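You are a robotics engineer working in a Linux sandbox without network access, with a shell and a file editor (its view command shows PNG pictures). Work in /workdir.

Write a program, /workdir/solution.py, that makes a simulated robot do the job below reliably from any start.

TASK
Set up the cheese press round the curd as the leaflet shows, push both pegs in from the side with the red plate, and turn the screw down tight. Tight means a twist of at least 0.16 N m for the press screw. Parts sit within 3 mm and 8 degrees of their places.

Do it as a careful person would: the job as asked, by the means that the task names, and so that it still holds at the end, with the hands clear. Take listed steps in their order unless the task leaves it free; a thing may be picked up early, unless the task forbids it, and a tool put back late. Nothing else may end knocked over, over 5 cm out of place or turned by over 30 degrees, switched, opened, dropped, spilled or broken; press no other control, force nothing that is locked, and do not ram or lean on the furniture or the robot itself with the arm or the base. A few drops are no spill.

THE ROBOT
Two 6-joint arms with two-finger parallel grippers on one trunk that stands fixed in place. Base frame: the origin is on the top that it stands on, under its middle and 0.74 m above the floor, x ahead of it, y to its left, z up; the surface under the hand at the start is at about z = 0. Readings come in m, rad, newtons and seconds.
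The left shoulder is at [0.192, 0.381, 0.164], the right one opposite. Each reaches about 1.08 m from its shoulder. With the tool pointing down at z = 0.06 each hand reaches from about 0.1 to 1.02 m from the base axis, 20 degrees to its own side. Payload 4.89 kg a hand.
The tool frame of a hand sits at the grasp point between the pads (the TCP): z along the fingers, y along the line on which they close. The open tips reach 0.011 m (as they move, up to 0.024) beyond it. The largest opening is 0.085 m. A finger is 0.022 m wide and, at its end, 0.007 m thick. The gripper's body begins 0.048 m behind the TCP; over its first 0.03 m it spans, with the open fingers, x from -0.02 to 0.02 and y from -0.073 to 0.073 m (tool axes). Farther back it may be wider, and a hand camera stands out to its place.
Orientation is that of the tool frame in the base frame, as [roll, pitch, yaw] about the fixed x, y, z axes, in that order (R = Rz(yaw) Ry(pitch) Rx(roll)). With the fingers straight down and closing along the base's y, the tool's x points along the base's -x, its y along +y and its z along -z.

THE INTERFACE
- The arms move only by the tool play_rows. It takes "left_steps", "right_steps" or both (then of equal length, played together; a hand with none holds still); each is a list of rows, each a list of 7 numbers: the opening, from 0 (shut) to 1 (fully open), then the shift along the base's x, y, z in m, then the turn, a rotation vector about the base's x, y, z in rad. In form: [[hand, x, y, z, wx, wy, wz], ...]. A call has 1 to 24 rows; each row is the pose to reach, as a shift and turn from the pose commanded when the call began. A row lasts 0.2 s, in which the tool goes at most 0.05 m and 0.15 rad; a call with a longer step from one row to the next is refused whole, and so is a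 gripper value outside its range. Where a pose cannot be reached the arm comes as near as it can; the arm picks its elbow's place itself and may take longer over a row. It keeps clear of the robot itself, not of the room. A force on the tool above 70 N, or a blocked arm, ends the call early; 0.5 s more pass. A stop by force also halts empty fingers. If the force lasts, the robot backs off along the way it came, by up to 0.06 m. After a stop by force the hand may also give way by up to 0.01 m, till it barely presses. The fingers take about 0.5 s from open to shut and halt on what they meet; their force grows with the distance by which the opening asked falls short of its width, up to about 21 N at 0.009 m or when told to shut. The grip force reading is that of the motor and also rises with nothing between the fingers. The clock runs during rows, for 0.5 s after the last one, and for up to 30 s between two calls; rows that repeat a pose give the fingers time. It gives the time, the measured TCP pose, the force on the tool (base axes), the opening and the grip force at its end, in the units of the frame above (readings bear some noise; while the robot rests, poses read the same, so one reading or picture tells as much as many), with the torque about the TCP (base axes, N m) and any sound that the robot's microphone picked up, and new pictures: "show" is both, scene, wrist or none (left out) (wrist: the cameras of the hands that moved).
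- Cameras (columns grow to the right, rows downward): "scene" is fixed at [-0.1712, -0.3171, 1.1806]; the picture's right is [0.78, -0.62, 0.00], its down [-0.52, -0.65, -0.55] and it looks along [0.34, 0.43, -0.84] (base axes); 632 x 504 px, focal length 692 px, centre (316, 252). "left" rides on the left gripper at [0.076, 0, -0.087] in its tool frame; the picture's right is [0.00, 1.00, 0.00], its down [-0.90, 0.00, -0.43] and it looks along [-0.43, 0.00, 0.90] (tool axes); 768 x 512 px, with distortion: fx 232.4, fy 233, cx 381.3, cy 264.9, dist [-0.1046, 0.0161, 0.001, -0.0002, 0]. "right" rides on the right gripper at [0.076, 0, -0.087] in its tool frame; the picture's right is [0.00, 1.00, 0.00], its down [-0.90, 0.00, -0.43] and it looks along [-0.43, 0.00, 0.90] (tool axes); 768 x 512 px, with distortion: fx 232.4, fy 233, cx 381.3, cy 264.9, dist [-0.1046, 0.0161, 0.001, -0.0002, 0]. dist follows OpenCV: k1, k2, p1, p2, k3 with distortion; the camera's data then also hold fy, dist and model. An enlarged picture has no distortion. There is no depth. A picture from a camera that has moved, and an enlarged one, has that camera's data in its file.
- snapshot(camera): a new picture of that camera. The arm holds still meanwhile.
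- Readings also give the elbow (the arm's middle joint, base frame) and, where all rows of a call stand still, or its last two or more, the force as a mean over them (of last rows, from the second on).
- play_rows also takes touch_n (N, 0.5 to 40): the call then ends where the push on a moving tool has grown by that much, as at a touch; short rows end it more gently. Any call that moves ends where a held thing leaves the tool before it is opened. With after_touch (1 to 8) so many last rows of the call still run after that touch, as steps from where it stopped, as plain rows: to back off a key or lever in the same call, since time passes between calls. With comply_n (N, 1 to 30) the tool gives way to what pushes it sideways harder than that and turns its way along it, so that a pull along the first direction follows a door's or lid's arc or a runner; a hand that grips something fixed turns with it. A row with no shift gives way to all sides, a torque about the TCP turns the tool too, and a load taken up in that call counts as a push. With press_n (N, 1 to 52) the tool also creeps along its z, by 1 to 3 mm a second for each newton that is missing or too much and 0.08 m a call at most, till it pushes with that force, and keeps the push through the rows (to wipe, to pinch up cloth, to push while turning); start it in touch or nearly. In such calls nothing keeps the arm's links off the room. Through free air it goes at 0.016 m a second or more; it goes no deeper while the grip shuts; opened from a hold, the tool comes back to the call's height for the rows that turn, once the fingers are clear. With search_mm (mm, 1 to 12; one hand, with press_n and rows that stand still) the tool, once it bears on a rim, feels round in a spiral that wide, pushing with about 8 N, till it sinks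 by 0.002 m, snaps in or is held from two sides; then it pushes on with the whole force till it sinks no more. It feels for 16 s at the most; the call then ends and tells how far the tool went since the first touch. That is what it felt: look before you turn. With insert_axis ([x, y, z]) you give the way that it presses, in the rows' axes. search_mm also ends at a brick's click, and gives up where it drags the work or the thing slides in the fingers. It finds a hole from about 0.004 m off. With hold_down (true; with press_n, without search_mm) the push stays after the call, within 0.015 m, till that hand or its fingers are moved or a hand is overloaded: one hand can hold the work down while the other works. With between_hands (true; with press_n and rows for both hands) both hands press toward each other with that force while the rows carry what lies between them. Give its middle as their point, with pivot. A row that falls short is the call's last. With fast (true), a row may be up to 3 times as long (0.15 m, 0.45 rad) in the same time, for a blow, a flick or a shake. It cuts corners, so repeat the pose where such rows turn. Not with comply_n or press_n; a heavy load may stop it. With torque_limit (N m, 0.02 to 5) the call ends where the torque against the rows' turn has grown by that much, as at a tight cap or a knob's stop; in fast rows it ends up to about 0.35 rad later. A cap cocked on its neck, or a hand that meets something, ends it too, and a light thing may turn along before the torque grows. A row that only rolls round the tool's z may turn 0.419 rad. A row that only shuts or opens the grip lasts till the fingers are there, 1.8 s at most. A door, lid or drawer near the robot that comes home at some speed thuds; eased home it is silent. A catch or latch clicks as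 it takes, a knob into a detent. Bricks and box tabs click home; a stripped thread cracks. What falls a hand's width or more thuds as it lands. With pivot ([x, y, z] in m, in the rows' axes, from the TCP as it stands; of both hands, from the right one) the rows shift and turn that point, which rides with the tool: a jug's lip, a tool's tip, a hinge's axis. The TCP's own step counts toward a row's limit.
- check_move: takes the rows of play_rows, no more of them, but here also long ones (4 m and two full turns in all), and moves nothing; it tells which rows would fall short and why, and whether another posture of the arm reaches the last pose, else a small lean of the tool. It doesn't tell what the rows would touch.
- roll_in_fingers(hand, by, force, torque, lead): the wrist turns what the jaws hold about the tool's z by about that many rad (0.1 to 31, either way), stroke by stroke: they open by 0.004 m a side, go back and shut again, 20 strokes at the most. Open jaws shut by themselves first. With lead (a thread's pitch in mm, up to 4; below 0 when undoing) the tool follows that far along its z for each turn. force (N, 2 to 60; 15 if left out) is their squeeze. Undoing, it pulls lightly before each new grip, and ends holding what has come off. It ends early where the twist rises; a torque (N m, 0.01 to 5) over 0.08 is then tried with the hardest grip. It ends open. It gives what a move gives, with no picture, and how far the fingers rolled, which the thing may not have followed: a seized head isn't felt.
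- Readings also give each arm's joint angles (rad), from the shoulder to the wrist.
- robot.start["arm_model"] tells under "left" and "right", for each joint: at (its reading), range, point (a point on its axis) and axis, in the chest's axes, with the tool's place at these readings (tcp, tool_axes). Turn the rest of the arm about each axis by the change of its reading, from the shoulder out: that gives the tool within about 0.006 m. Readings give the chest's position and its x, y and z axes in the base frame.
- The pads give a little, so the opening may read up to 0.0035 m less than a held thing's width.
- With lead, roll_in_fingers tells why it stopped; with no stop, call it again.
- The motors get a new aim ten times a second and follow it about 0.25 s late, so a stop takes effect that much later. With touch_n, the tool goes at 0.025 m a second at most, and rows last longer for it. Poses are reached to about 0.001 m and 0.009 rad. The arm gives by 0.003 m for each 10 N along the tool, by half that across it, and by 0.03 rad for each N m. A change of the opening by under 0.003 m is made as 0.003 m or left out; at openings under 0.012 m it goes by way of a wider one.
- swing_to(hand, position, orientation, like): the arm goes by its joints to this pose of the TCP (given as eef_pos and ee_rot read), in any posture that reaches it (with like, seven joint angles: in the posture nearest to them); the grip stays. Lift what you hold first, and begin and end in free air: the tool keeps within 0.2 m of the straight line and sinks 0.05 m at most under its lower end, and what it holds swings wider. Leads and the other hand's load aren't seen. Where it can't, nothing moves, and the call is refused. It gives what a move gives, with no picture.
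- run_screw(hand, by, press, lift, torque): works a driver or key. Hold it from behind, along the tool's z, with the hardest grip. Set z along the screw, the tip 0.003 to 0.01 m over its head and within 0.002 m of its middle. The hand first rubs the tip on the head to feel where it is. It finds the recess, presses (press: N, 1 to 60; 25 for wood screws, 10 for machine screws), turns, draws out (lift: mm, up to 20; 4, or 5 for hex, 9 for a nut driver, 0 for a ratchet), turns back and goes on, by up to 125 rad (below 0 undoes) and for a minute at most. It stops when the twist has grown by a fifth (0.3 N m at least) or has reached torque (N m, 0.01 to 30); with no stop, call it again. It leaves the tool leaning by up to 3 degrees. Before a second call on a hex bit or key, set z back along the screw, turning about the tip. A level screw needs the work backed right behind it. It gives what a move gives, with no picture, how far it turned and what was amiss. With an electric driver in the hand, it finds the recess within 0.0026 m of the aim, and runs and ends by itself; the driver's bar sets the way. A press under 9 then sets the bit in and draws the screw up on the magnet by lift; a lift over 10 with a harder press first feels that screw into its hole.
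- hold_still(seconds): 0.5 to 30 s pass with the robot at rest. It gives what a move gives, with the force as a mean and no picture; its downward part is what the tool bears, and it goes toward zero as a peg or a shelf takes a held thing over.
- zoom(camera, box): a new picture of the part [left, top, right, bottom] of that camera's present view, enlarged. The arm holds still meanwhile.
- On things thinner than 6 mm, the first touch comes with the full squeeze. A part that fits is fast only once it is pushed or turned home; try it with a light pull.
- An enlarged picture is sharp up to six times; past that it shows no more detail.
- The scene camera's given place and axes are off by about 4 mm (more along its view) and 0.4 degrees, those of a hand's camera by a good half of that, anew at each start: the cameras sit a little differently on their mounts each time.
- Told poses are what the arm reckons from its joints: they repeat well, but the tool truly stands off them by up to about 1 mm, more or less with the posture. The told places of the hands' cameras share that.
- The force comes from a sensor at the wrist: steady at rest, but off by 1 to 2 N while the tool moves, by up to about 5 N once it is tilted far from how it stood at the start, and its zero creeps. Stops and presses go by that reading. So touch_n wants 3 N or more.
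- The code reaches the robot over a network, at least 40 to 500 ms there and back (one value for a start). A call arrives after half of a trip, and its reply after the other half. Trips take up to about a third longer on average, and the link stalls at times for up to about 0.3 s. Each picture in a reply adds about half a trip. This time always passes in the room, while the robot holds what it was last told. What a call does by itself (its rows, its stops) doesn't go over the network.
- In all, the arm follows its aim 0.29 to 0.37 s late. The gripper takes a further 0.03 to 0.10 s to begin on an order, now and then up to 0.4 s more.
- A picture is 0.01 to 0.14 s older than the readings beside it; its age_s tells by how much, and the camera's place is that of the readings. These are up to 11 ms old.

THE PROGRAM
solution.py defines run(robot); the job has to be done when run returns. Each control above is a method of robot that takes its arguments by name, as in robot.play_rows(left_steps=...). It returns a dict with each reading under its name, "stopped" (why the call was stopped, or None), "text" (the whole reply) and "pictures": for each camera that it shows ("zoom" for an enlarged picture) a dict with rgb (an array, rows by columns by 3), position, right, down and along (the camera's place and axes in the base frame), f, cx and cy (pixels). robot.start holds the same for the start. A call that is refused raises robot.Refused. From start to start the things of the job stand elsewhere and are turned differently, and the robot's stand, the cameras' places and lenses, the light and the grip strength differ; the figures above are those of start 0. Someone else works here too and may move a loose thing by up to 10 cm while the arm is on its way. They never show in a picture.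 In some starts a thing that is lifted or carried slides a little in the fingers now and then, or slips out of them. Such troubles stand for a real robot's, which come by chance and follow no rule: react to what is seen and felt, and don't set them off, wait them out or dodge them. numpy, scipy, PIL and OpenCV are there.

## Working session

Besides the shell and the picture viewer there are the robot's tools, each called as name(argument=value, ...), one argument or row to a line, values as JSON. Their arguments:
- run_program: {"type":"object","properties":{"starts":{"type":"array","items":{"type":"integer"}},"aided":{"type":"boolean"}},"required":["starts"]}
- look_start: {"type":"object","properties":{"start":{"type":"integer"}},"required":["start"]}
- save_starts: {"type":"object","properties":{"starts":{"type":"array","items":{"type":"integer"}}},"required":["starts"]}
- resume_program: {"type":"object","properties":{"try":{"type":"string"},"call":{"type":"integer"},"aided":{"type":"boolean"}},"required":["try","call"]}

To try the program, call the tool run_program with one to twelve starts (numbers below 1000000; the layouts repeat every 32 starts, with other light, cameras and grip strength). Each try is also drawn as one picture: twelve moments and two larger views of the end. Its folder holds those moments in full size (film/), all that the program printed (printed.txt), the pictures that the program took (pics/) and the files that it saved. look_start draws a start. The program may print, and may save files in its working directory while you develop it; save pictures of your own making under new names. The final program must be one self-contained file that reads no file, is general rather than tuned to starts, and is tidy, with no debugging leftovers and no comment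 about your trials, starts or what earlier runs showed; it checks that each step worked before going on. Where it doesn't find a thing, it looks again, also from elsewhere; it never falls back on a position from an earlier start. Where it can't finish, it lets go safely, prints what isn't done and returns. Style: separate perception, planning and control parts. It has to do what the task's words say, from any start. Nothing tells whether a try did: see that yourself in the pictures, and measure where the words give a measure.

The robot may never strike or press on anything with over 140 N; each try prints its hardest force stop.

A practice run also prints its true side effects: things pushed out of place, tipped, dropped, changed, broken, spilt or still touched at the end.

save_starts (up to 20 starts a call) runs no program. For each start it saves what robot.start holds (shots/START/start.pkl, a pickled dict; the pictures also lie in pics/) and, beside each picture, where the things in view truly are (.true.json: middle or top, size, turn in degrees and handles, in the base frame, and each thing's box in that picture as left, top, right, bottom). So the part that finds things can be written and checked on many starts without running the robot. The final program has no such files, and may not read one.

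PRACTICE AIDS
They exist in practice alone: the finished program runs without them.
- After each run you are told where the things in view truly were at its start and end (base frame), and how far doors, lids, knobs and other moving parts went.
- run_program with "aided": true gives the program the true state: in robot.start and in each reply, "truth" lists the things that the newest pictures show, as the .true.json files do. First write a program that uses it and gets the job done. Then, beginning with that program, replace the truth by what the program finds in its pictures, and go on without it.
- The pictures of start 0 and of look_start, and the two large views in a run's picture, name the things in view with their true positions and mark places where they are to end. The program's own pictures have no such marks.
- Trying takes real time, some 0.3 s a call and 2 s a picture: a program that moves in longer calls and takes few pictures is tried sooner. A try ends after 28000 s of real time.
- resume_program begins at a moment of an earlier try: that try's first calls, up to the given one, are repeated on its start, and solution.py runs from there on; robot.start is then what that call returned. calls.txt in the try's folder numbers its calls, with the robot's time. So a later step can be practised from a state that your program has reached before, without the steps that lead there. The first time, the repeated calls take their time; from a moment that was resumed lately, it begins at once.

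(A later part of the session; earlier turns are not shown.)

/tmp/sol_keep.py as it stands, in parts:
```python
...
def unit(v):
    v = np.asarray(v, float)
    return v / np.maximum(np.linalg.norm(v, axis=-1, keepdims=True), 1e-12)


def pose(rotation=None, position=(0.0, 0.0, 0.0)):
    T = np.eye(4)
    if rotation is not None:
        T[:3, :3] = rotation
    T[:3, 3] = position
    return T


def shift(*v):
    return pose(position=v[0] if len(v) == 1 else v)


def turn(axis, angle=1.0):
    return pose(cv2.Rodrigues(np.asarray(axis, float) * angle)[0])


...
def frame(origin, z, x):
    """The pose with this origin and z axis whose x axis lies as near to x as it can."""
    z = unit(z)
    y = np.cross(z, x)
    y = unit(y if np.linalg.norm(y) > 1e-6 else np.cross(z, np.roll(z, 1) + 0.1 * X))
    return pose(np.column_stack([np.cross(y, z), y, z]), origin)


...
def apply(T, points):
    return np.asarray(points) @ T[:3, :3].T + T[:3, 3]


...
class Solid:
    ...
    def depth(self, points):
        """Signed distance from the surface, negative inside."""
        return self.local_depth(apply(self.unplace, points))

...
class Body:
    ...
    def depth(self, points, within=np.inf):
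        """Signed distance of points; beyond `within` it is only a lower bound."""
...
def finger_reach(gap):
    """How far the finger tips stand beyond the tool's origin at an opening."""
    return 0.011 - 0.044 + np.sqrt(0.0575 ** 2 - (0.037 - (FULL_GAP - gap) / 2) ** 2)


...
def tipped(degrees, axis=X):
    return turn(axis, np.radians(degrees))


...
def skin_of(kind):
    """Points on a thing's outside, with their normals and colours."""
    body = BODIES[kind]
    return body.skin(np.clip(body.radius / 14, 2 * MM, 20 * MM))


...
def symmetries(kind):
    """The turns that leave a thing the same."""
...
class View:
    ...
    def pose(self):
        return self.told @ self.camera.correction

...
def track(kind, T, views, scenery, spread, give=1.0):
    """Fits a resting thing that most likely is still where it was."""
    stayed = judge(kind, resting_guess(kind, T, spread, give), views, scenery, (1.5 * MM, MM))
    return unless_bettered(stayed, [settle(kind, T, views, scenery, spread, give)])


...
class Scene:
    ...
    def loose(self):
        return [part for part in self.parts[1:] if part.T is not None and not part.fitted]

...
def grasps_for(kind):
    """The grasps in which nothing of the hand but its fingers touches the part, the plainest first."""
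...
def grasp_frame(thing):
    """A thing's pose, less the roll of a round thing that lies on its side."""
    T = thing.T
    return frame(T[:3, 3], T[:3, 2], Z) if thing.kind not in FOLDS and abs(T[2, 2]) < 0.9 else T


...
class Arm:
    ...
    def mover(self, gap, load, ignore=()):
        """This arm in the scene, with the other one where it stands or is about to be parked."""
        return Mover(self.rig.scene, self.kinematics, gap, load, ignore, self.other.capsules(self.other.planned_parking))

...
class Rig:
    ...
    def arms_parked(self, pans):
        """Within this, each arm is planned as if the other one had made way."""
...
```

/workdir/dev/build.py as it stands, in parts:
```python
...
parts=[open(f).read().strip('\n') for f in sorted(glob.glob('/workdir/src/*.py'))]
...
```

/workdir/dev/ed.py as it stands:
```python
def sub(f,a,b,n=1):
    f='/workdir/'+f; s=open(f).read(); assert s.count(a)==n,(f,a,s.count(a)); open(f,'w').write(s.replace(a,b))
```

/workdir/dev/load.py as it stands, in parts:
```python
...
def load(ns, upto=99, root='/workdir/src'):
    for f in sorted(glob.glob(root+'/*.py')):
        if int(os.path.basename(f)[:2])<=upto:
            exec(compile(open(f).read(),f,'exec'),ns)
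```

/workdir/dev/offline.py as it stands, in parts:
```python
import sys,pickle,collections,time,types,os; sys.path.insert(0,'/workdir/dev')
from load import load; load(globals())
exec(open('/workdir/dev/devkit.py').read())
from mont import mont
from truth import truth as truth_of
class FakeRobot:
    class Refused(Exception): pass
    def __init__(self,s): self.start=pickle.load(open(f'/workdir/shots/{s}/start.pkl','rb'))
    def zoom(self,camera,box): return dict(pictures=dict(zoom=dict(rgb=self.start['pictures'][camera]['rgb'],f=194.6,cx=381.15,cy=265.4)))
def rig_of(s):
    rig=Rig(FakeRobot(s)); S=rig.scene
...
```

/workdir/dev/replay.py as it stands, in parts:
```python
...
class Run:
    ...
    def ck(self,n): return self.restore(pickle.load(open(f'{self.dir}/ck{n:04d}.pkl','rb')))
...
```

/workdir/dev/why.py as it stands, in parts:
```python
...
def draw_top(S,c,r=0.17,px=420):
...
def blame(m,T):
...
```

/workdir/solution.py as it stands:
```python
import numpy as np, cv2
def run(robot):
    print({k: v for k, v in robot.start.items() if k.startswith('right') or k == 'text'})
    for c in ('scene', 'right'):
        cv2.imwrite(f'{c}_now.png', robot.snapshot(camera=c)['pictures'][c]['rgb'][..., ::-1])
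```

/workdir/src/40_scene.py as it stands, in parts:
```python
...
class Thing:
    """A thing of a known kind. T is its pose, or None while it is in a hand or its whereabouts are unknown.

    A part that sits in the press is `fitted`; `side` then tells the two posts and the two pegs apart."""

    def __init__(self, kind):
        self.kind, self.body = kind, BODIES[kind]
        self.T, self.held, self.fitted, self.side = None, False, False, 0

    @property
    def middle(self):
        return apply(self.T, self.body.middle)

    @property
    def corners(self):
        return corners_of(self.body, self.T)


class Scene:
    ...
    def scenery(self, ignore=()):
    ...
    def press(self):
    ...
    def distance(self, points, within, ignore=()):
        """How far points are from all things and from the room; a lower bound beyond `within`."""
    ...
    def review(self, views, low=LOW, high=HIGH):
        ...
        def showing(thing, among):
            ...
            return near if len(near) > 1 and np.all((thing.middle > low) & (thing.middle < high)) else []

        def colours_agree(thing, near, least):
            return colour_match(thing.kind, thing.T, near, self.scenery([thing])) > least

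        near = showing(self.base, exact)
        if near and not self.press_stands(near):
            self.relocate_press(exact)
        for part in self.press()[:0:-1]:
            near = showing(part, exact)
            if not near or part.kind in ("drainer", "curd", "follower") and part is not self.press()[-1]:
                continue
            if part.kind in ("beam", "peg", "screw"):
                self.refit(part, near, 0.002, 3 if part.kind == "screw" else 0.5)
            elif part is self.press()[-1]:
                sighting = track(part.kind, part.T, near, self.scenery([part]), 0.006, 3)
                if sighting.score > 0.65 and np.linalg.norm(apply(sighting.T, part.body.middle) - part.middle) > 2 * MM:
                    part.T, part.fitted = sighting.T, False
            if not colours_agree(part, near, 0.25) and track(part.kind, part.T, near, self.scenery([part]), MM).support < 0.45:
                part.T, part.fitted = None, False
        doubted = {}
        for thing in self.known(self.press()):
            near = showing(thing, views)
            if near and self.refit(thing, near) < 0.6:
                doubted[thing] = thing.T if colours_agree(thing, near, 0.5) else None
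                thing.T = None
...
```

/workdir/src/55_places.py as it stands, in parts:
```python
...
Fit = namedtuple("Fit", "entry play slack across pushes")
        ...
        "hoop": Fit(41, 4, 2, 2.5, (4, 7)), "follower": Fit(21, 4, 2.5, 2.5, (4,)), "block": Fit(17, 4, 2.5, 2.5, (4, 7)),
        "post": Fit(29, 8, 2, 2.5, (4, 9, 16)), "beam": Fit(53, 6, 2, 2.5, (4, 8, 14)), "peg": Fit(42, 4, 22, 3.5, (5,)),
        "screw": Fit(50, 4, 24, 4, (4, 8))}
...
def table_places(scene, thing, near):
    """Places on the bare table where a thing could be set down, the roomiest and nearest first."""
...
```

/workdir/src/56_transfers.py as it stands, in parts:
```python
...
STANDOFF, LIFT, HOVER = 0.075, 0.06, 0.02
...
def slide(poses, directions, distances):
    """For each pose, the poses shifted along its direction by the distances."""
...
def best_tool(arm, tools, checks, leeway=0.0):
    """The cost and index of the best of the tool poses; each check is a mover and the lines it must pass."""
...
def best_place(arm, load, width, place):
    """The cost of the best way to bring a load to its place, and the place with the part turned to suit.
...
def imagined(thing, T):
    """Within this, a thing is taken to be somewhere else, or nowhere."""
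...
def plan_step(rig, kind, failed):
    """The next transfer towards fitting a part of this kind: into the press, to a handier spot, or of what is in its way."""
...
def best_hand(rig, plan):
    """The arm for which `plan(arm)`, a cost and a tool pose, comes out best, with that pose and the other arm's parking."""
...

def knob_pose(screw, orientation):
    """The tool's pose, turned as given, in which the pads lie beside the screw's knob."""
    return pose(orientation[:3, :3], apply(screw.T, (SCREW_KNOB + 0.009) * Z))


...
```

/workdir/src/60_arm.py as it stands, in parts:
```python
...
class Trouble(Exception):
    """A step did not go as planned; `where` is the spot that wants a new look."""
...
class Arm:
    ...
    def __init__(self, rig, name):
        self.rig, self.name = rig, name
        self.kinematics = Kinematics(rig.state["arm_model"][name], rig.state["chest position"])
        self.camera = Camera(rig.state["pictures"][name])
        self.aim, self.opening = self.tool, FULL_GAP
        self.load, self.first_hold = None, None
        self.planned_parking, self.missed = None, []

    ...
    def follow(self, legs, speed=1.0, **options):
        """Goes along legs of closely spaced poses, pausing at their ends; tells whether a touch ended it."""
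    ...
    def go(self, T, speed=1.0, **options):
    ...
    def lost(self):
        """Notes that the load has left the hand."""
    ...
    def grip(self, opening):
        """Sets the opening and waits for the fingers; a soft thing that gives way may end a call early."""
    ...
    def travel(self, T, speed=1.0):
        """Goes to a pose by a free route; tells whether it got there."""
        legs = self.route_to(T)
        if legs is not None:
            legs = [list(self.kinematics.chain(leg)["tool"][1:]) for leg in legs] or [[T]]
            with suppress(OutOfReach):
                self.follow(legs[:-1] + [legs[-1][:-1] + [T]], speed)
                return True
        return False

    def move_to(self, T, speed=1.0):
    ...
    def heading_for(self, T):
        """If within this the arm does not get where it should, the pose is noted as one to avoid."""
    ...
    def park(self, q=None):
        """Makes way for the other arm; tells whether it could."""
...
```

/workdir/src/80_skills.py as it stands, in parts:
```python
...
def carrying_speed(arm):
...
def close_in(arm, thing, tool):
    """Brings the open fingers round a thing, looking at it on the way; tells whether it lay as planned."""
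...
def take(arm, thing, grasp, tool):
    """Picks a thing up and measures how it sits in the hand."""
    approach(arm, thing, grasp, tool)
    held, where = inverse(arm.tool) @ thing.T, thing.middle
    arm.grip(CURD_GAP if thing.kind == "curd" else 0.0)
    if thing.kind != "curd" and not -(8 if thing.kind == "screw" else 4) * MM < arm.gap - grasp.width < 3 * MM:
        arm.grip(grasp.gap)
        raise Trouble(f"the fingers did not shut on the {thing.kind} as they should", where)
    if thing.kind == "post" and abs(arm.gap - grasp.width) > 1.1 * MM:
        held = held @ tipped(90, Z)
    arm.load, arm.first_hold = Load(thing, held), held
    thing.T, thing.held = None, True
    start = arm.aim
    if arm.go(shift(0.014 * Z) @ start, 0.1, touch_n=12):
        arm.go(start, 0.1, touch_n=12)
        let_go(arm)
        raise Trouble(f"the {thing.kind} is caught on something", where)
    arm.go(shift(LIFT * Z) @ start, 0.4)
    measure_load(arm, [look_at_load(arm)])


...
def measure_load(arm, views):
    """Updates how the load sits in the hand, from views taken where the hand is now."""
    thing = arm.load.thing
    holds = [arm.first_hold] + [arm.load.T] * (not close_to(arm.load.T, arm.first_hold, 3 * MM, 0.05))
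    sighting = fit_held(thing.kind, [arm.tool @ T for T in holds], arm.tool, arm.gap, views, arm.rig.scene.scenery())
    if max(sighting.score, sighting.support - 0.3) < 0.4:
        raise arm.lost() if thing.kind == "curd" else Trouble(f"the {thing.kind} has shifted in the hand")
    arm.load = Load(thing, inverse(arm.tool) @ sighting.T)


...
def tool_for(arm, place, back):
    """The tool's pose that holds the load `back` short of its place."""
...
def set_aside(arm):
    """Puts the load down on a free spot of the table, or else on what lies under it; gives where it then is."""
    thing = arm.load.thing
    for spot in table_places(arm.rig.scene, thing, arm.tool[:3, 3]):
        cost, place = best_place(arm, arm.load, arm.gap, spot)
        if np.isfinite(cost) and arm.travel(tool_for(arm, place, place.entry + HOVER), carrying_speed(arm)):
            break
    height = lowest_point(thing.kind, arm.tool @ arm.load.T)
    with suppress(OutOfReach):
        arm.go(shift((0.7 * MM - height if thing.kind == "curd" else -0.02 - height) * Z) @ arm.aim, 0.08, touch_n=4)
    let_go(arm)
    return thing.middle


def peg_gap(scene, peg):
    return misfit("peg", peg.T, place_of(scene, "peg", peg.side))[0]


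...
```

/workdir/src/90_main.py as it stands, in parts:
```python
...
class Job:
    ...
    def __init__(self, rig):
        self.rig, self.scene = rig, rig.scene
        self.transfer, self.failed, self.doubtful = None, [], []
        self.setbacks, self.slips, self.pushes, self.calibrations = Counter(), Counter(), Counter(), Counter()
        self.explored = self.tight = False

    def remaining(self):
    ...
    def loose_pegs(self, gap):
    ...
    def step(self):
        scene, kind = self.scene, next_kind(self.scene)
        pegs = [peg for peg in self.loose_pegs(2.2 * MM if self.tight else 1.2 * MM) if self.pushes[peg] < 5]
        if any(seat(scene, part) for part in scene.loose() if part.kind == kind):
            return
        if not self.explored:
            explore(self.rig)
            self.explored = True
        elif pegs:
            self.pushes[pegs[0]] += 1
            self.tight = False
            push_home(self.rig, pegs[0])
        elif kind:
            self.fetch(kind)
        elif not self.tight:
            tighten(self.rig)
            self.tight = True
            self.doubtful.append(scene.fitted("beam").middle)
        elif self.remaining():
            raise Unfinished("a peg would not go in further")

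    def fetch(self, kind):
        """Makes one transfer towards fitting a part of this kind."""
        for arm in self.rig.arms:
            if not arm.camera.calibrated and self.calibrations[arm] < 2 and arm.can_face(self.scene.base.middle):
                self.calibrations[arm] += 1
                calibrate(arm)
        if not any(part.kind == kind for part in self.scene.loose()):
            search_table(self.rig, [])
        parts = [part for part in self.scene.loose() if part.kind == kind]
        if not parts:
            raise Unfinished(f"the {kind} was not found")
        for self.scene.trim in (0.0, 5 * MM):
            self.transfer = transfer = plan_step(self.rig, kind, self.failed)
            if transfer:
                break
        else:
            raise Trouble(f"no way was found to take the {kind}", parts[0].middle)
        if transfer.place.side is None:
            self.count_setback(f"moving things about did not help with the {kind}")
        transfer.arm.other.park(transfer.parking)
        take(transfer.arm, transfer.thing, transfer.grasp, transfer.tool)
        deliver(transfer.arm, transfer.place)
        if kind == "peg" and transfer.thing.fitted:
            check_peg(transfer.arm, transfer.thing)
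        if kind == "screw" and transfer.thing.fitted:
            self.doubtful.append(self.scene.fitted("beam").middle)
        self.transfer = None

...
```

```bash
cd /workdir; cat > dev/why2.py <<'E'
# why no grasp in a checkpoint: python dev/why2.py RUN CK KIND
exec(open('/workdir/dev/replay.py').read())
exec(open('/workdir/dev/why.py').read().split("if __name__")[0].split('\n',1)[1])
def why(rig,th):
    res=[]
    with rig.arms_parked(Arm.PARKING):
      for arm in rig.arms:
        for g in grasps_for(th.kind):
            tools=grasp_frame(th)@symmetries(th.kind)@g.T; tools=tools[(tools[:,2,2]<-0.35)&(np.abs(tools[:,2,1])<0.4)]
            for tl in tools:
                m=arm.mover(g.gap,None,[th]); w=min([blame(m,tl@shift(0,0,-b)) for b in (0,0.03,0.075)]+[blame(arm.mover(g.width,None,[th]),tl)]+[blame(arm.mover(g.width,Load(th,inverse(g.T))),shift(h*Z)@tl) for h in (0.03,0.06)])
                res.append((float(round(w[0]*1000,1)),w[1],arm.name,float(round(g.cost,2)),round(g.width*1000),round(g.gap*1000),round(np.degrees(np.arccos(-tl[2,2])))))
    print(*sorted(res,reverse=True)[:8],sep='\n')
if __name__=='__main__':
    R=Run(sys.argv[1]); rig=R.ck(int(sys.argv[2])); S=rig.scene; th=[p for p in S.loose() if p.kind==sys.argv[3]][0]
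    print([a.camera.calibrated for a in rig.arms]); why(rig,th); cv2.imwrite('/workdir/viz/a.png',draw_top(S,th.middle,0.2,520))
E
python dev/why2.py 041_start102 388 peg
```

```text
[True, True]
(-4.1, 'base#99r3', 'right', 4.74, 8, 12, 23)
(-4.1, 'base#99r3', 'left', 4.74, 8, 12, 23)
(-4.1, 'base#81r3', 'right', 3.94, 8, 12, 23)
(-4.1, 'base#81r3', 'left', 3.94, 8, 12, 23)
(-4.7, 'base#1r0', 'right', 5.15, 61, 65, 15)
(-4.7, 'base#1r0', 'right', 4.15, 61, 68, 15)
(-4.7, 'base#1r0', 'right', 3.65, 61, 79, 15)
(-4.7, 'base#1r0', 'left', 5.15, 61, 65, 15)
```

View /workdir/viz/a.png

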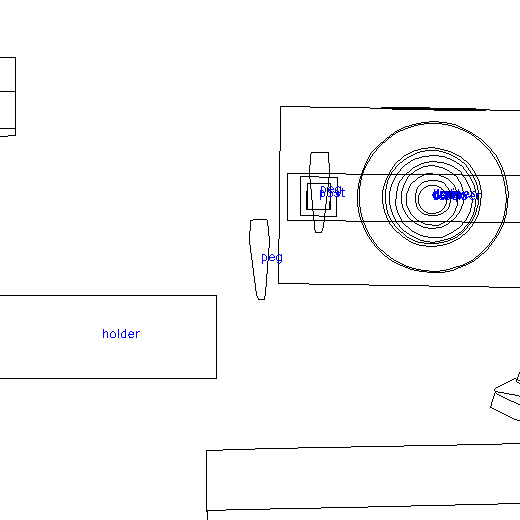

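```bash
cd /workdir; python - <<'E'
exec(open('/workdir/dev/ed.py').read())
# top part: only the original top, only sideways
sub('src/40_scene.py','''        for part in self.press()[:0:-1]:
            near = showing(part, exact)''','''        top = self.press()[-1]
        for part in self.press()[:0:-1]:
            near = showing(part, exact)''')
sub('src/40_scene.py','''            elif part is self.press()[-1]:
                sighting = track(part.kind, part.T, near, self.scenery([part]), 0.006, 3)
                if sighting.score > 0.65 and np.linalg.norm(apply(sighting.T, part.body.middle) - part.middle) > 2 * MM:
''','''            elif part is top:
                sighting = track(part.kind, part.T, near, self.scenery([part]), 0.006, 3)
                moved = apply(sighting.T, part.body.middle) - part.middle
                if sighting.score > 0.65 and np.linalg.norm(moved * [1, 1, 0.4]) > 2 * MM:
''')
sub('src/55_places.py','''"post": Fit(29, 8, 2, 2.5, (4, 9, 16)), "beam": Fit(53, 6, 2, 2.5, (4, 8, 14))''','''"post": Fit(29, 8, 2, 3.5, (4, 9, 16)), "beam": Fit(53, 6, 2, 3.5, (4, 8, 14))''')
# load astray
sub('src/60_arm.py','''        self.load, self.first_hold = None, None
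''','''        self.load, self.first_hold, self.first_gap = None, None, None
''')
sub('src/60_arm.py','''    @property
    def other(self):''','''    @property
    def load_astray(self):
        """Whether the fingers have shut further on their load, which must then have slid a long way in them."""
        return self.first_gap - self.gap > (8 if self.load.thing.kind == "screw" else 3) * MM

    @property
    def other(self):''')
sub('src/60_arm.py','''            with suppress(OutOfReach):
                self.follow(legs[:-1] + [legs[-1][:-1] + [T]], speed)
                return True
        return False
''','''            legs[-1][-1] = T
            with suppress(OutOfReach):
                if self.load and not self.load_astray and len(legs) > 1:
                    self.follow(legs[:-1], speed)
                    legs = legs[-1:]
                    if self.load_astray:
                        raise Trouble(f"the {self.load.thing.kind} has shifted in the hand")
                self.follow(legs, speed)
                return True
        return False
''')
sub('src/80_skills.py','''    arm.load, arm.first_hold = Load(thing, held), held
''','''    arm.load, arm.first_hold, arm.first_gap = Load(thing, held), held, arm.gap
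''')
sub('src/80_skills.py','''    if max(sighting.score, sighting.support - 0.3) < 0.4:
        raise arm.lost()''','''    if arm.load_astray or max(sighting.score, sighting.support - 0.3) < 0.4:
        raise arm.lost()''')
sub('src/80_skills.py','''    """Puts the load down on a free spot of the table, or else on what lies under it; gives where it then is."""
    thing = arm.load.thing
    for spot in table_places(arm.rig.scene, thing, arm.tool[:3, 3]):
        cost, place = best_place(arm, arm.load, arm.gap, spot)
        if np.isfinite(cost) and arm.travel(tool_for(arm, place, place.entry + HOVER), carrying_speed(arm)):
            break
    height''','''    """Puts the load down on a free spot of the table, or else on what lies under it; gives where it then is.

    The load may not sit in the hand as believed, so it is carried slowly and lowered by touch from well above."""
    thing = arm.load.thing
    with suppress(Trouble):
        for spot in table_places(arm.rig.scene, thing, arm.tool[:3, 3]):
            cost, place = best_place(arm, arm.load, arm.gap, spot)
            if np.isfinite(cost) and arm.travel(tool_for(arm, place, HOVER + 1.2 * thing.body.radius), 0.35):
                break
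    if not arm.load:
        return arm.tool[:3, 3]
    height''')
# drag
sub('src/56_transfers.py','''def knob_pose(screw, orientation):''','''def drags_for(scene, thing):
    """Shifts along the table that would bring a long thing that lies in a corner out into the open, the best first."""
    points = apply(thing.T, skin_of(thing.kind)[0][::5])
    if thing.kind not in ("peg", "screw", "post", "beam") or np.ptp(points[:, 2]) > 0.06:
        return []

    def room(shifts):
        moved = points + np.array(shifts)[:, None]
        edges = np.minimum(moved[..., 0] + 0.03, scene.left_edge - 0.02 - moved[..., 1])
        return np.min([scene.distance(moved, 0.06, [thing]), edges] + [capsule.depth(moved) for capsule in scene.stand], 0)

    def merit(way):
        return np.minimum(room([way + high * Z for high in (0, 0.06, 0.12)]), 0.06).mean() - 0.03 * np.linalg.norm(way)

    along = unit(thing.T[:3, 0 if thing.kind == "beam" else 2] * [1, 1, 0])
    ways = [far * apply(turn(Z, k * np.pi / 4), along) for k in range(0, 8, 1 if thing.kind in FOLDS else 4)
            for far in (0.025, 0.045, 0.07, 0.11, 0.16)]
    least = min(room([0 * X]).min(), 0) - 2 * MM
    return sorted((way for way in ways if room(np.linspace(0 * X, way, 12)).min() > least and merit(way) > merit(0 * X)),
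                  key=merit, reverse=True)


def best_drag(arm, thing, way):
    """The cost of the best pose in which the shut finger tips bear on top of a thing to draw it along, and that pose."""
    points, normals, _ = skin_of(thing.kind)
    points, normals = apply(thing.T, points), normals @ thing.T[:3, :3].T
    tops = np.flatnonzero((normals[:, 2] > 0.78) & (points[:, 2] > 0.8 * points[:, 2].max())
                          & (np.linalg.norm((points - thing.middle)[:, :2], axis=1) < 0.04))
    tools = np.array([frame(points[i], -normals[i], way) @ tipped(yaw, Z) @ tipped(lean, Y)
                      @ shift(-0.011 * np.sign(lean), aside, -finger_reach(0))
                      for i in np.random.default_rng(0).permutation(tops)[:16] for yaw in (0, 90, 180, 270)
                      for lean, aside in ((0, 0), (0, -0.004), (0, 0.004), (-25, 0), (25, 0), (-45, 0), (45, 0))])
    if not len(tools):
        return np.inf, thing.T
    beside, backing = arm.mover(0, None, [thing]), np.linspace(0.005, STANDOFF, 5)
    cost, best = best_tool(arm, tools, [(beside, slide(tools, way, np.linspace(0, 1, 9)), 0),
                                        (arm.mover(0, None), slide(tools, -tools[:, :3, 2], backing), 0.004),
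                                        (beside, slide(shift(way) @ tools, -tools[:, :3, 2], backing), 0)])
    return cost, tools[best]


def knob_pose(screw, orientation):''')
sub('src/80_skills.py','''def peg_gap(scene, peg):''','''def drag_clear(rig, thing):
    """Bears on a lying thing with the shut finger tips and draws it out into the open; tells whether there was a way to."""
    for way in drags_for(rig.scene, thing)[:8]:
        chosen = best_hand(rig, lambda arm: best_drag(arm, thing, way))
        if chosen:
            arm, tool, parking = chosen
            arm.other.park(parking)
            arm.grip(0.0)
            with arm.heading_for(tool):
                if close_in(arm, thing, tool):
                    arm.go(shift(way) @ arm.aim, 0.12, press_n=4)
                    arm.aim, thing.T = arm.tool, shift(way) @ thing.T
                    arm.go(arm.aim @ shift(0, 0, -STANDOFF), 0.3)
            return True
    return False


def peg_gap(scene, peg):''')
sub('src/90_main.py','''        else:
            raise Trouble(f"no way was found to take the {kind}", parts[0].middle)
''','''        else:
            cornered = next((part for part in parts if drag_clear(self.rig, part)), parts[0])
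            raise Trouble(f"no way was found to take the {kind} where it lay", cornered.middle)
''')
sub('src/90_main.py','''self.loose_pegs(2.2 * MM if self.tight else 1.2 * MM) if''','''self.loose_pegs(1.6 * MM if self.tight else 1.2 * MM) if''')
sub('src/90_main.py','''            self.tight = False
            push_home''','''            self.tight &= peg_gap(scene, pegs[0]) < 0.008
            push_home''')
E
python dev/build.py; cat > /tmp/t8.py <<'E'
exec(open('/workdir/dev/replay.py').read())
for name,n in (('041_start102',388),('040_start99',422),('040_start101',394)):
    R=Run(name); rig=R.ck(n); S=rig.scene; th=[p for p in S.loose() if p.kind=='peg'][0]
    t=time.time(); ways=drags_for(S,th); print(name,np.round(th.middle,3),[np.round(w[:2],3).tolist() for w in ways])
    for way in ways[:8]:
        ch=best_hand(rig,lambda arm: best_drag(arm,th,way))
        if ch:
            with imagined(th,shift(way)@th.T): P=plan_step(rig,'peg',[])
            print('  ',np.round(way,3),ch[0].name,np.round(ch[1][:3,2],2),np.round(ch[1][:3,1],2),np.round(ch[1][:3,3],3),P and (round(P.cost,1),P.place.side),f'{time.time()-t:.0f}s'); break
E
python /tmp/t8.py
```

```text
3076 lines
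041_start102 [ 0.386 -0.119  0.007] [[-0.16, -0.004], [0.07, 0.002], [0.11, 0.003], [0.045, 0.001], [0.025, 0.001], [-0.11, -0.003]]
   [-0.16  -0.004  0.   ] right [-0.11  0.39 -0.91] [-0.99 -0.07  0.1 ] [ 0.374 -0.132  0.038] (np.float64(1.5), -1) 2s
040_start99 [0.457 0.356 0.007] [[0.037, 0.026], [0.021, 0.014], [0.057, 0.04]]
   [0.037 0.026 0.   ] left [-0.22  0.14 -0.97] [ 0.83  0.55 -0.11] [0.455 0.336 0.037] (np.float64(3.2), -1) 3s
040_start101 [ 0.13  -0.314  0.011] [[-0.062, 0.032], [-0.04, 0.021], [-0.022, 0.011], [-0.098, 0.05]]
   [-0.062  0.032  0.   ] right [-0.13 -0.36 -0.92] [-0.42 -0.82  0.38] [ 0.112 -0.287  0.037] (np.float64(1.5), -1) 8s
```

```bash
cd /workdir; wc -l src/*.py solution.py; ls runs | tail -20
```

```text
    12 src/00_head.py
    87 src/10_geometry.py
   302 src/20_solids.py
   105 src/22_robot_shapes.py
   133 src/24_parts.py
   243 src/30_camera.py
   282 src/34_finder.py
   283 src/40_scene.py
    86 src/50_kinematics.py
   142 src/52_routes.py
    89 src/54_grasps.py
   125 src/55_places.py
   249 src/56_transfers.py
   269 src/60_arm.py
   173 src/70_looking.py
   324 src/80_skills.py
   140 src/90_main.py
  3076 solution.py
  6120 total
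039_start71
039_start75
039_start78
040_start100
040_start101
040_start104
040_start107
040_start108
040_start96
040_start97
040_start99
041_start102
041_start105
041_start106
041_start109
041_start111
041_start112
041_start114
041_start98
042_start105
```

```bash
cd /workdir; cat src/90_main.py; cat dev/spy.py
```

```text
# ======================================================================================
# The job
# ======================================================================================

# Errors that perception or planning may run into in a state of the table that they were not made for.
UNFORESEEN = (ArithmeticError, AttributeError, LookupError, StopIteration, TypeError, ValueError, cv2.error)


class Job:
    """Works through the leaflet, always doing what the state of the press calls for next."""

    # The setbacks put up with for each part; a pose that the robot would not take counts for a third.
    PATIENCE = 10

    def __init__(self, rig):
        self.rig, self.scene = rig, rig.scene
        self.transfer, self.failed, self.doubtful = None, [], []
        self.setbacks, self.slips, self.pushes, self.calibrations = Counter(), Counter(), Counter(), Counter()
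        self.explored = self.tight = False

    def remaining(self):
        """What is still to be done, in words."""
        todo = [f"the {part.kind} is not fitted" for part in self.scene.parts[1:] if not part.fitted]
        todo += ["a peg is not pushed home" for _ in self.loose_pegs(2.2 * MM)]
        return todo + ["the screw is not tight"] * (not self.tight)

    def loose_pegs(self, gap):
        return [peg for peg in self.scene.of_kind("peg")
                if peg.fitted and all(supports_of(self.scene, "peg", peg.side)) and peg_gap(self.scene, peg) > gap]

    def carry_out(self):
        while self.remaining() or self.doubtful:
            try:
                self.recover()
                self.step()
            except Trouble as trouble:
                self.note(trouble)
            except UNFORESEEN as error:
                self.note(Trouble(f"a step could not be worked out: {error!r}", self.scene.base.middle if self.explored else None))

    def count_setback(self, reason, weight=1.0):
        kind = next_kind(self.scene)
        self.setbacks[kind] += weight
        if self.setbacks[kind] > self.PATIENCE * max(KIT.count(kind), 1):
            raise Unfinished(reason)

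    def note(self, trouble):
        print(f"trouble: {trouble}")
        self.count_setback(str(trouble), 1 / 3 if isinstance(trouble, OutOfReach) else 1)
        if self.transfer:
            slips = self.slips[self.transfer.thing] = self.slips[self.transfer.thing] + isinstance(trouble, Slipped)
            self.failed += [self.transfer] * (slips > 2 or not isinstance(trouble, Slipped))
        self.doubtful += [trouble.where] * (trouble.where is not None and self.explored)

    def recover(self):
        """After a trouble: frees the hands, then looks again where there is doubt."""
        transfer, self.transfer = self.transfer, None
        for arm in self.rig.arms:
            if transfer or self.doubtful:
                arm.withdraw()
            if arm.load and transfer and not self.doubtful and sum(t is transfer for t in self.failed) < 2 and transfer.place.side is not None:
                self.transfer = transfer
                measure_load(arm, [look_at_load(arm)])
                deliver(arm, place_of(self.scene, transfer.thing.kind, transfer.place.side))
                self.transfer = None
            elif arm.load:
                self.doubtful.append(set_aside(arm))
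        while self.doubtful:
            look_again(self.rig, self.doubtful.pop())

    def step(self):
        scene, kind = self.scene, next_kind(self.scene)
        pegs = [peg for peg in self.loose_pegs(1.6 * MM if self.tight else 1.2 * MM) if self.pushes[peg] < 5]
        if any(seat(scene, part) for part in scene.loose() if part.kind == kind):
            return
        if not self.explored:
            explore(self.rig)
            self.explored = True
        elif pegs:
            self.pushes[pegs[0]] += 1
            self.tight &= peg_gap(scene, pegs[0]) < 0.008
            push_home(self.rig, pegs[0])
        elif kind:
            self.fetch(kind)
        elif not self.tight:
            tighten(self.rig)
            self.tight = True
            self.doubtful.append(scene.fitted("beam").middle)
        elif self.remaining():
            raise Unfinished("a peg would not go in further")

    def fetch(self, kind):
        """Makes one transfer towards fitting a part of this kind."""
        for arm in self.rig.arms:
            if not arm.camera.calibrated and self.calibrations[arm] < 2 and arm.can_face(self.scene.base.middle):
                self.calibrations[arm] += 1
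                calibrate(arm)
        if not any(part.kind == kind for part in self.scene.loose()):
            search_table(self.rig, [])
        parts = [part for part in self.scene.loose() if part.kind == kind]
        if not parts:
            raise Unfinished(f"the {kind} was not found")
        for self.scene.trim in (0.0, 5 * MM):
            self.transfer = transfer = plan_step(self.rig, kind, self.failed)
            if transfer:
                break
        else:
            cornered = next((part for part in parts if drag_clear(self.rig, part)), parts[0])
            raise Trouble(f"no way was found to take the {kind} where it lay", cornered.middle)
        if transfer.place.side is None:
            self.count_setback(f"moving things about did not help with the {kind}")
        transfer.arm.other.park(transfer.parking)
        take(transfer.arm, transfer.thing, transfer.grasp, transfer.tool)
        deliver(transfer.arm, transfer.place)
        if kind == "peg" and transfer.thing.fitted:
            check_peg(transfer.arm, transfer.thing)
        if kind == "screw" and transfer.thing.fitted:
            self.doubtful.append(self.scene.fitted("beam").middle)
        self.transfer = None

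    def leave(self):
        """Puts down whatever is still held and takes both hands clear."""
        for arm in self.rig.arms:
            with suppress(Trouble, *UNFORESEEN):
                arm.withdraw()
                if arm.load:
                    set_aside(arm)
        for arm in self.rig.arms:
            with suppress(Trouble, *UNFORESEEN):
                arm.park()


def run(robot):
    job = Job(Rig(robot))
    try:
        job.carry_out()
    except (Trouble, Unfinished) as reason:
        print(f"giving up: {reason}")
    job.leave()
    print("not done: " + "; ".join(job.remaining()) if job.remaining() else "the press is set up, pegged and tight")
# ---- development logging (never part of the final program)
import pickle, sys, time, traceback
exec(open('/workdir/dev/devkit.py').read())
SPY = dict(n=0, truth=[], rig=None, looks=[], quiet=0)
RESUME = globals().get('RESUME')
def log(*a, **k):
    rig = SPY['rig']
    with open('log.txt', 'a') as f: print(f"[{SPY['n']} {rig.state['clock'] if rig else 0:.0f}s c{time.process_time():.0f}]", *a, file=f, **k)
class Counted:
    def __init__(self, robot): self.__dict__.update(robot=robot, Refused=robot.Refused, start=robot.start)
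    def __getattr__(self, name):
        f = getattr(self.robot, name)
        def g(**kw):
            SPY['n'] += 1; r = f(**kw)
            if r.get('truth'): SPY['truth'] = r['truth']
            if r.get('stopped') and 'as much as' not in r['stopped']: log('  STOP', name, r['stopped'][:150])
            if name == 'play_rows' and 'short' in r['text']: log('  TEXT', r['text'][max(r['text'].index('short') - 30, 0):][:130].replace('\n', ' '))
            for k in r:
                if 'sound' in k or 'heard' in k: log('  SOUND', r[k])
            return r
        return g
def snap(rig):
    S = rig.scene; things = S.parts + S.bystanders
    return dict(state={k: v for k, v in rig.state.items() if k not in ('pictures', 'truth')}, edge=S.left_edge,
                things=[(t.T, t.held, t.fitted, t.side) for t in things],
                arms=[dict(cal=a.camera.calibrated, corr=a.camera.correction, aim=a.aim, opening=a.opening, table=np.median(np.vstack(a.camera.samples), 0),
                           load=a.load and (things.index(a.load.thing), a.load.T)) for a in rig.arms])
def restore(rig, ck):
    S = rig.scene; things = S.parts + S.bystanders; S.left_edge = ck['edge']
    for t, v in zip(things, ck['things']): t.T, t.held, t.fitted, t.side = v
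    for a, c in zip(rig.arms, ck['arms']):
        a.camera.correction = c['corr']; a.camera.calibrated = c.get('cal', True); a.aim = c['aim']; a.opening = c['opening']; a.camera.samples = [np.tile(c['table'], (50000, 1))]
        a.load = c['load'] and Load(things[c['load'][0]], c['load'][1])
    if ck.get('heights') is not None: S.set_clutter(ck["heights"], [])
def err(kind, T):
    c = [np.array(t['centre']) - apply(T, BODIES[kind].middle) for t in SPY['truth'] if ALL.get(t['name']) == kind]
    return 'e' + str(np.round(-min(c, key=np.linalg.norm) * 1000, 1)) if c else ''
def hook(owner, name, before=None, after=None):
    f = owner[name] if isinstance(owner, dict) else getattr(owner, name)
    def g(*a, **k):
        x = before(*a, **k) if before else None
        r = f(*a, **k)
        if after: after(r, x, *a, **k)
        return r
    owner.__setitem__(name, g) if isinstance(owner, dict) else setattr(owner, name, g)
G = globals(); mm = lambda v: np.round(np.asarray(v) * 1000, 1)
def _look(v, x, arm, *a, **k):
    if a and a[0] is not None and not SPY['quiet'] and v.shows(v.project(a[0])).mean() < 0.95: log(f'    look covers {v.shows(v.project(a[0])).mean():.2f} f{v.lens[0,0]:.0f}')
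    SPY['looks'].append(dict(n=SPY['n'], arm=arm.name, lens=v.lens, truth=SPY['truth'], **snap(arm.rig)))
    with open('looks.pkl', 'ab') as f: pickle.dump(SPY['looks'][-1], f)
hook(Arm, 'look', after=_look)
def _refit(r, T0, S, t, views, *a, **k):
    if not SPY['quiet'] or r < 0.7: log(f'    refit {t.kind} {r:.2f} v{len(views)} d{mm(t.middle - apply(T0, t.body.middle))} r{mm(np.linalg.norm(rotvec_between(T0, t.T))):.0f}', err(t.kind, t.T))
hook(Scene, 'refit', lambda S, t, *a, **k: t.T, _refit)
def _held(r, x, kind, T, tool, *a):
    T = T[0]; m = BODIES[kind].middle; log(f'    held {kind} {r.score:.2f} d{mm((apply(r.T, m) - apply(T, m)) @ tool[:3, :3])} r{np.round(rotvec_between(T, r.T) @ tool[:3, :3] * 1000)}', err(kind, r.T))
hook(G, 'fit_held', after=_held)
def _found(r, x, *a, **k):
    if r or not SPY['quiet']: log('    found', *[f'{s.kind} {s.score:.2f} {np.round(apply(s.T, BODIES[s.kind].middle)[:2], 2)}' for s in r], sep=' | ')
hook(G, 'find_things', after=_found)
def quiet(d): SPY['quiet'] += d
for name in ('explore', 'look_again'): hook(G, name, lambda *a: quiet(1), lambda *a: quiet(-1))
for name in ('look_again', 'search_table', 'set_aside', 'push_home', 'tighten'):
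    hook(G, name, lambda *a, name=name: log('--', name, np.round(a[1], 3) if name == 'look_again' else ''))
for name in ('relocate', 'relocate_press'): hook(Scene, name, after=lambda r, x, *a, name=name, **k: log('   ', name, r))
hook(Scene, 'calibrate', after=lambda r, x, S, cam, name, views: log('  calibrate', name, r, len(views), mm(cam.correction[:3, 3]), mm(rotvec_between(np.eye(4), cam.correction))))
hook(G, 'red_plate_seen', after=lambda r, x, *a: log(f'  red {r:.2f}'))
hook(G, 'plan_step', after=lambda P, x, rig, kind, failed: log('==', kind, P and f'{P.thing.kind} {P.arm.name} cost {P.cost:.2f} g{P.grasp.cost:.2f} w{P.grasp.width*1000:.0f}/{P.grasp.gap*1000:.0f} tilt {np.degrees(np.arccos(-P.tool[2,2].clip(-1,1))):.0f} side {P.place.side} at {np.round(P.thing.middle,3)} park {P.parking[0]:.1f}'))
def _go(r, x, arm, T, *a, **k):
    if 'touch_n' in k and (r or k['touch_n'] < 10): log(f"    go touch {k['touch_n']} -> {r} off{mm(arm.tool[:3, 3] - T[:3, 3])} F{arm.reading('force')} gap {arm.gap*1000:.1f}")
hook(Arm, 'go', after=_go)
hook(Arm, 'grip', after=lambda r, x, arm, o: o in (0, CURD_GAP) and log(f"    grip gap {arm.gap*1000:.1f} f{arm.reading('grasp_force')}"))
hook(Arm, 'play', after=lambda r, x, arm, poses, **k: (r == 'fell short' and log('  SHORT', mm(arm.tool[:3, 3] - poses[-1][:3, 3]), np.round(arm.joints, 2)),
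     SPY.get('wind') and (r or abs(arm.reading('moment')[2]) > 0.07) and log(f"    wind q{arm.joints[5]:.2f} m{arm.reading('moment')[2]:.2f} gap {arm.gap*1000:.1f}")))
hook(G, 'wind', lambda *a: SPY.update(wind=1), lambda *a: SPY.update(wind=0))
hook(G, 'push_in', after=lambda r, x, arm, place, *a: log('  pushed', arm.load.thing.kind, mm(misfit(arm.load.thing.kind, arm.tool @ arm.load.T, place))))
def _seat(S, part): return [mm(misfit(part.kind, part.T, p)) for p in open_places(S, part.kind)]
hook(G, 'seat', _seat, lambda r, x, S, part: min(abs(m[0]) + m[1] for m in x) < 30 and log('  seat', part.kind, r, min(x, key=lambda m: m[1])))
hook(G, 'check_peg', after=lambda r, x, arm, peg: log('  peg gap', mm(peg_gap(arm.rig.scene, peg))))
hook(G, 'check_screw', after=lambda r, x, arm, s: log('  screw gap', mm(screw_gap(arm.rig.scene)), err('screw', s.T)))
hook(Job, 'note', lambda job, t: (SPY.update(quiet=0), log('TROUBLE', t), 'worked out' in str(t) and log(traceback.format_exc())))
def _ck(job):
    if job.explored and not any(a.load for a in job.rig.arms):
        pickle.dump(dict(snap(job.rig), heights=job.scene.heights, doubtful=job.doubtful, tight=job.tight), open(f"ck{SPY['n']:04d}.pkl", 'wb'))
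hook(Job, 'recover', _ck)
_run, _explore, _Job = run, explore, Job
def run(robot):
    r = Counted(robot)
    if RESUME:
        ck = pickle.load(open(f'/workdir/runs/{RESUME[0]}/ck{RESUME[1]:04d}.pkl', 'rb')); SPY['n'] = RESUME[1]
        r.start = {**ck['state'], **robot.start, 'pictures': pickle.load(open('/workdir/shots/0/start.pkl', 'rb'))['pictures']}
    def job_of(rig):
        SPY['rig'] = rig; job = _Job(rig)
        if RESUME: restore(rig, ck); job.doubtful, job.tight, job.explored = ck['doubtful'], ck['tight'], True
        return job
    G['Job'] = job_of
    _run(r); log('END')
```

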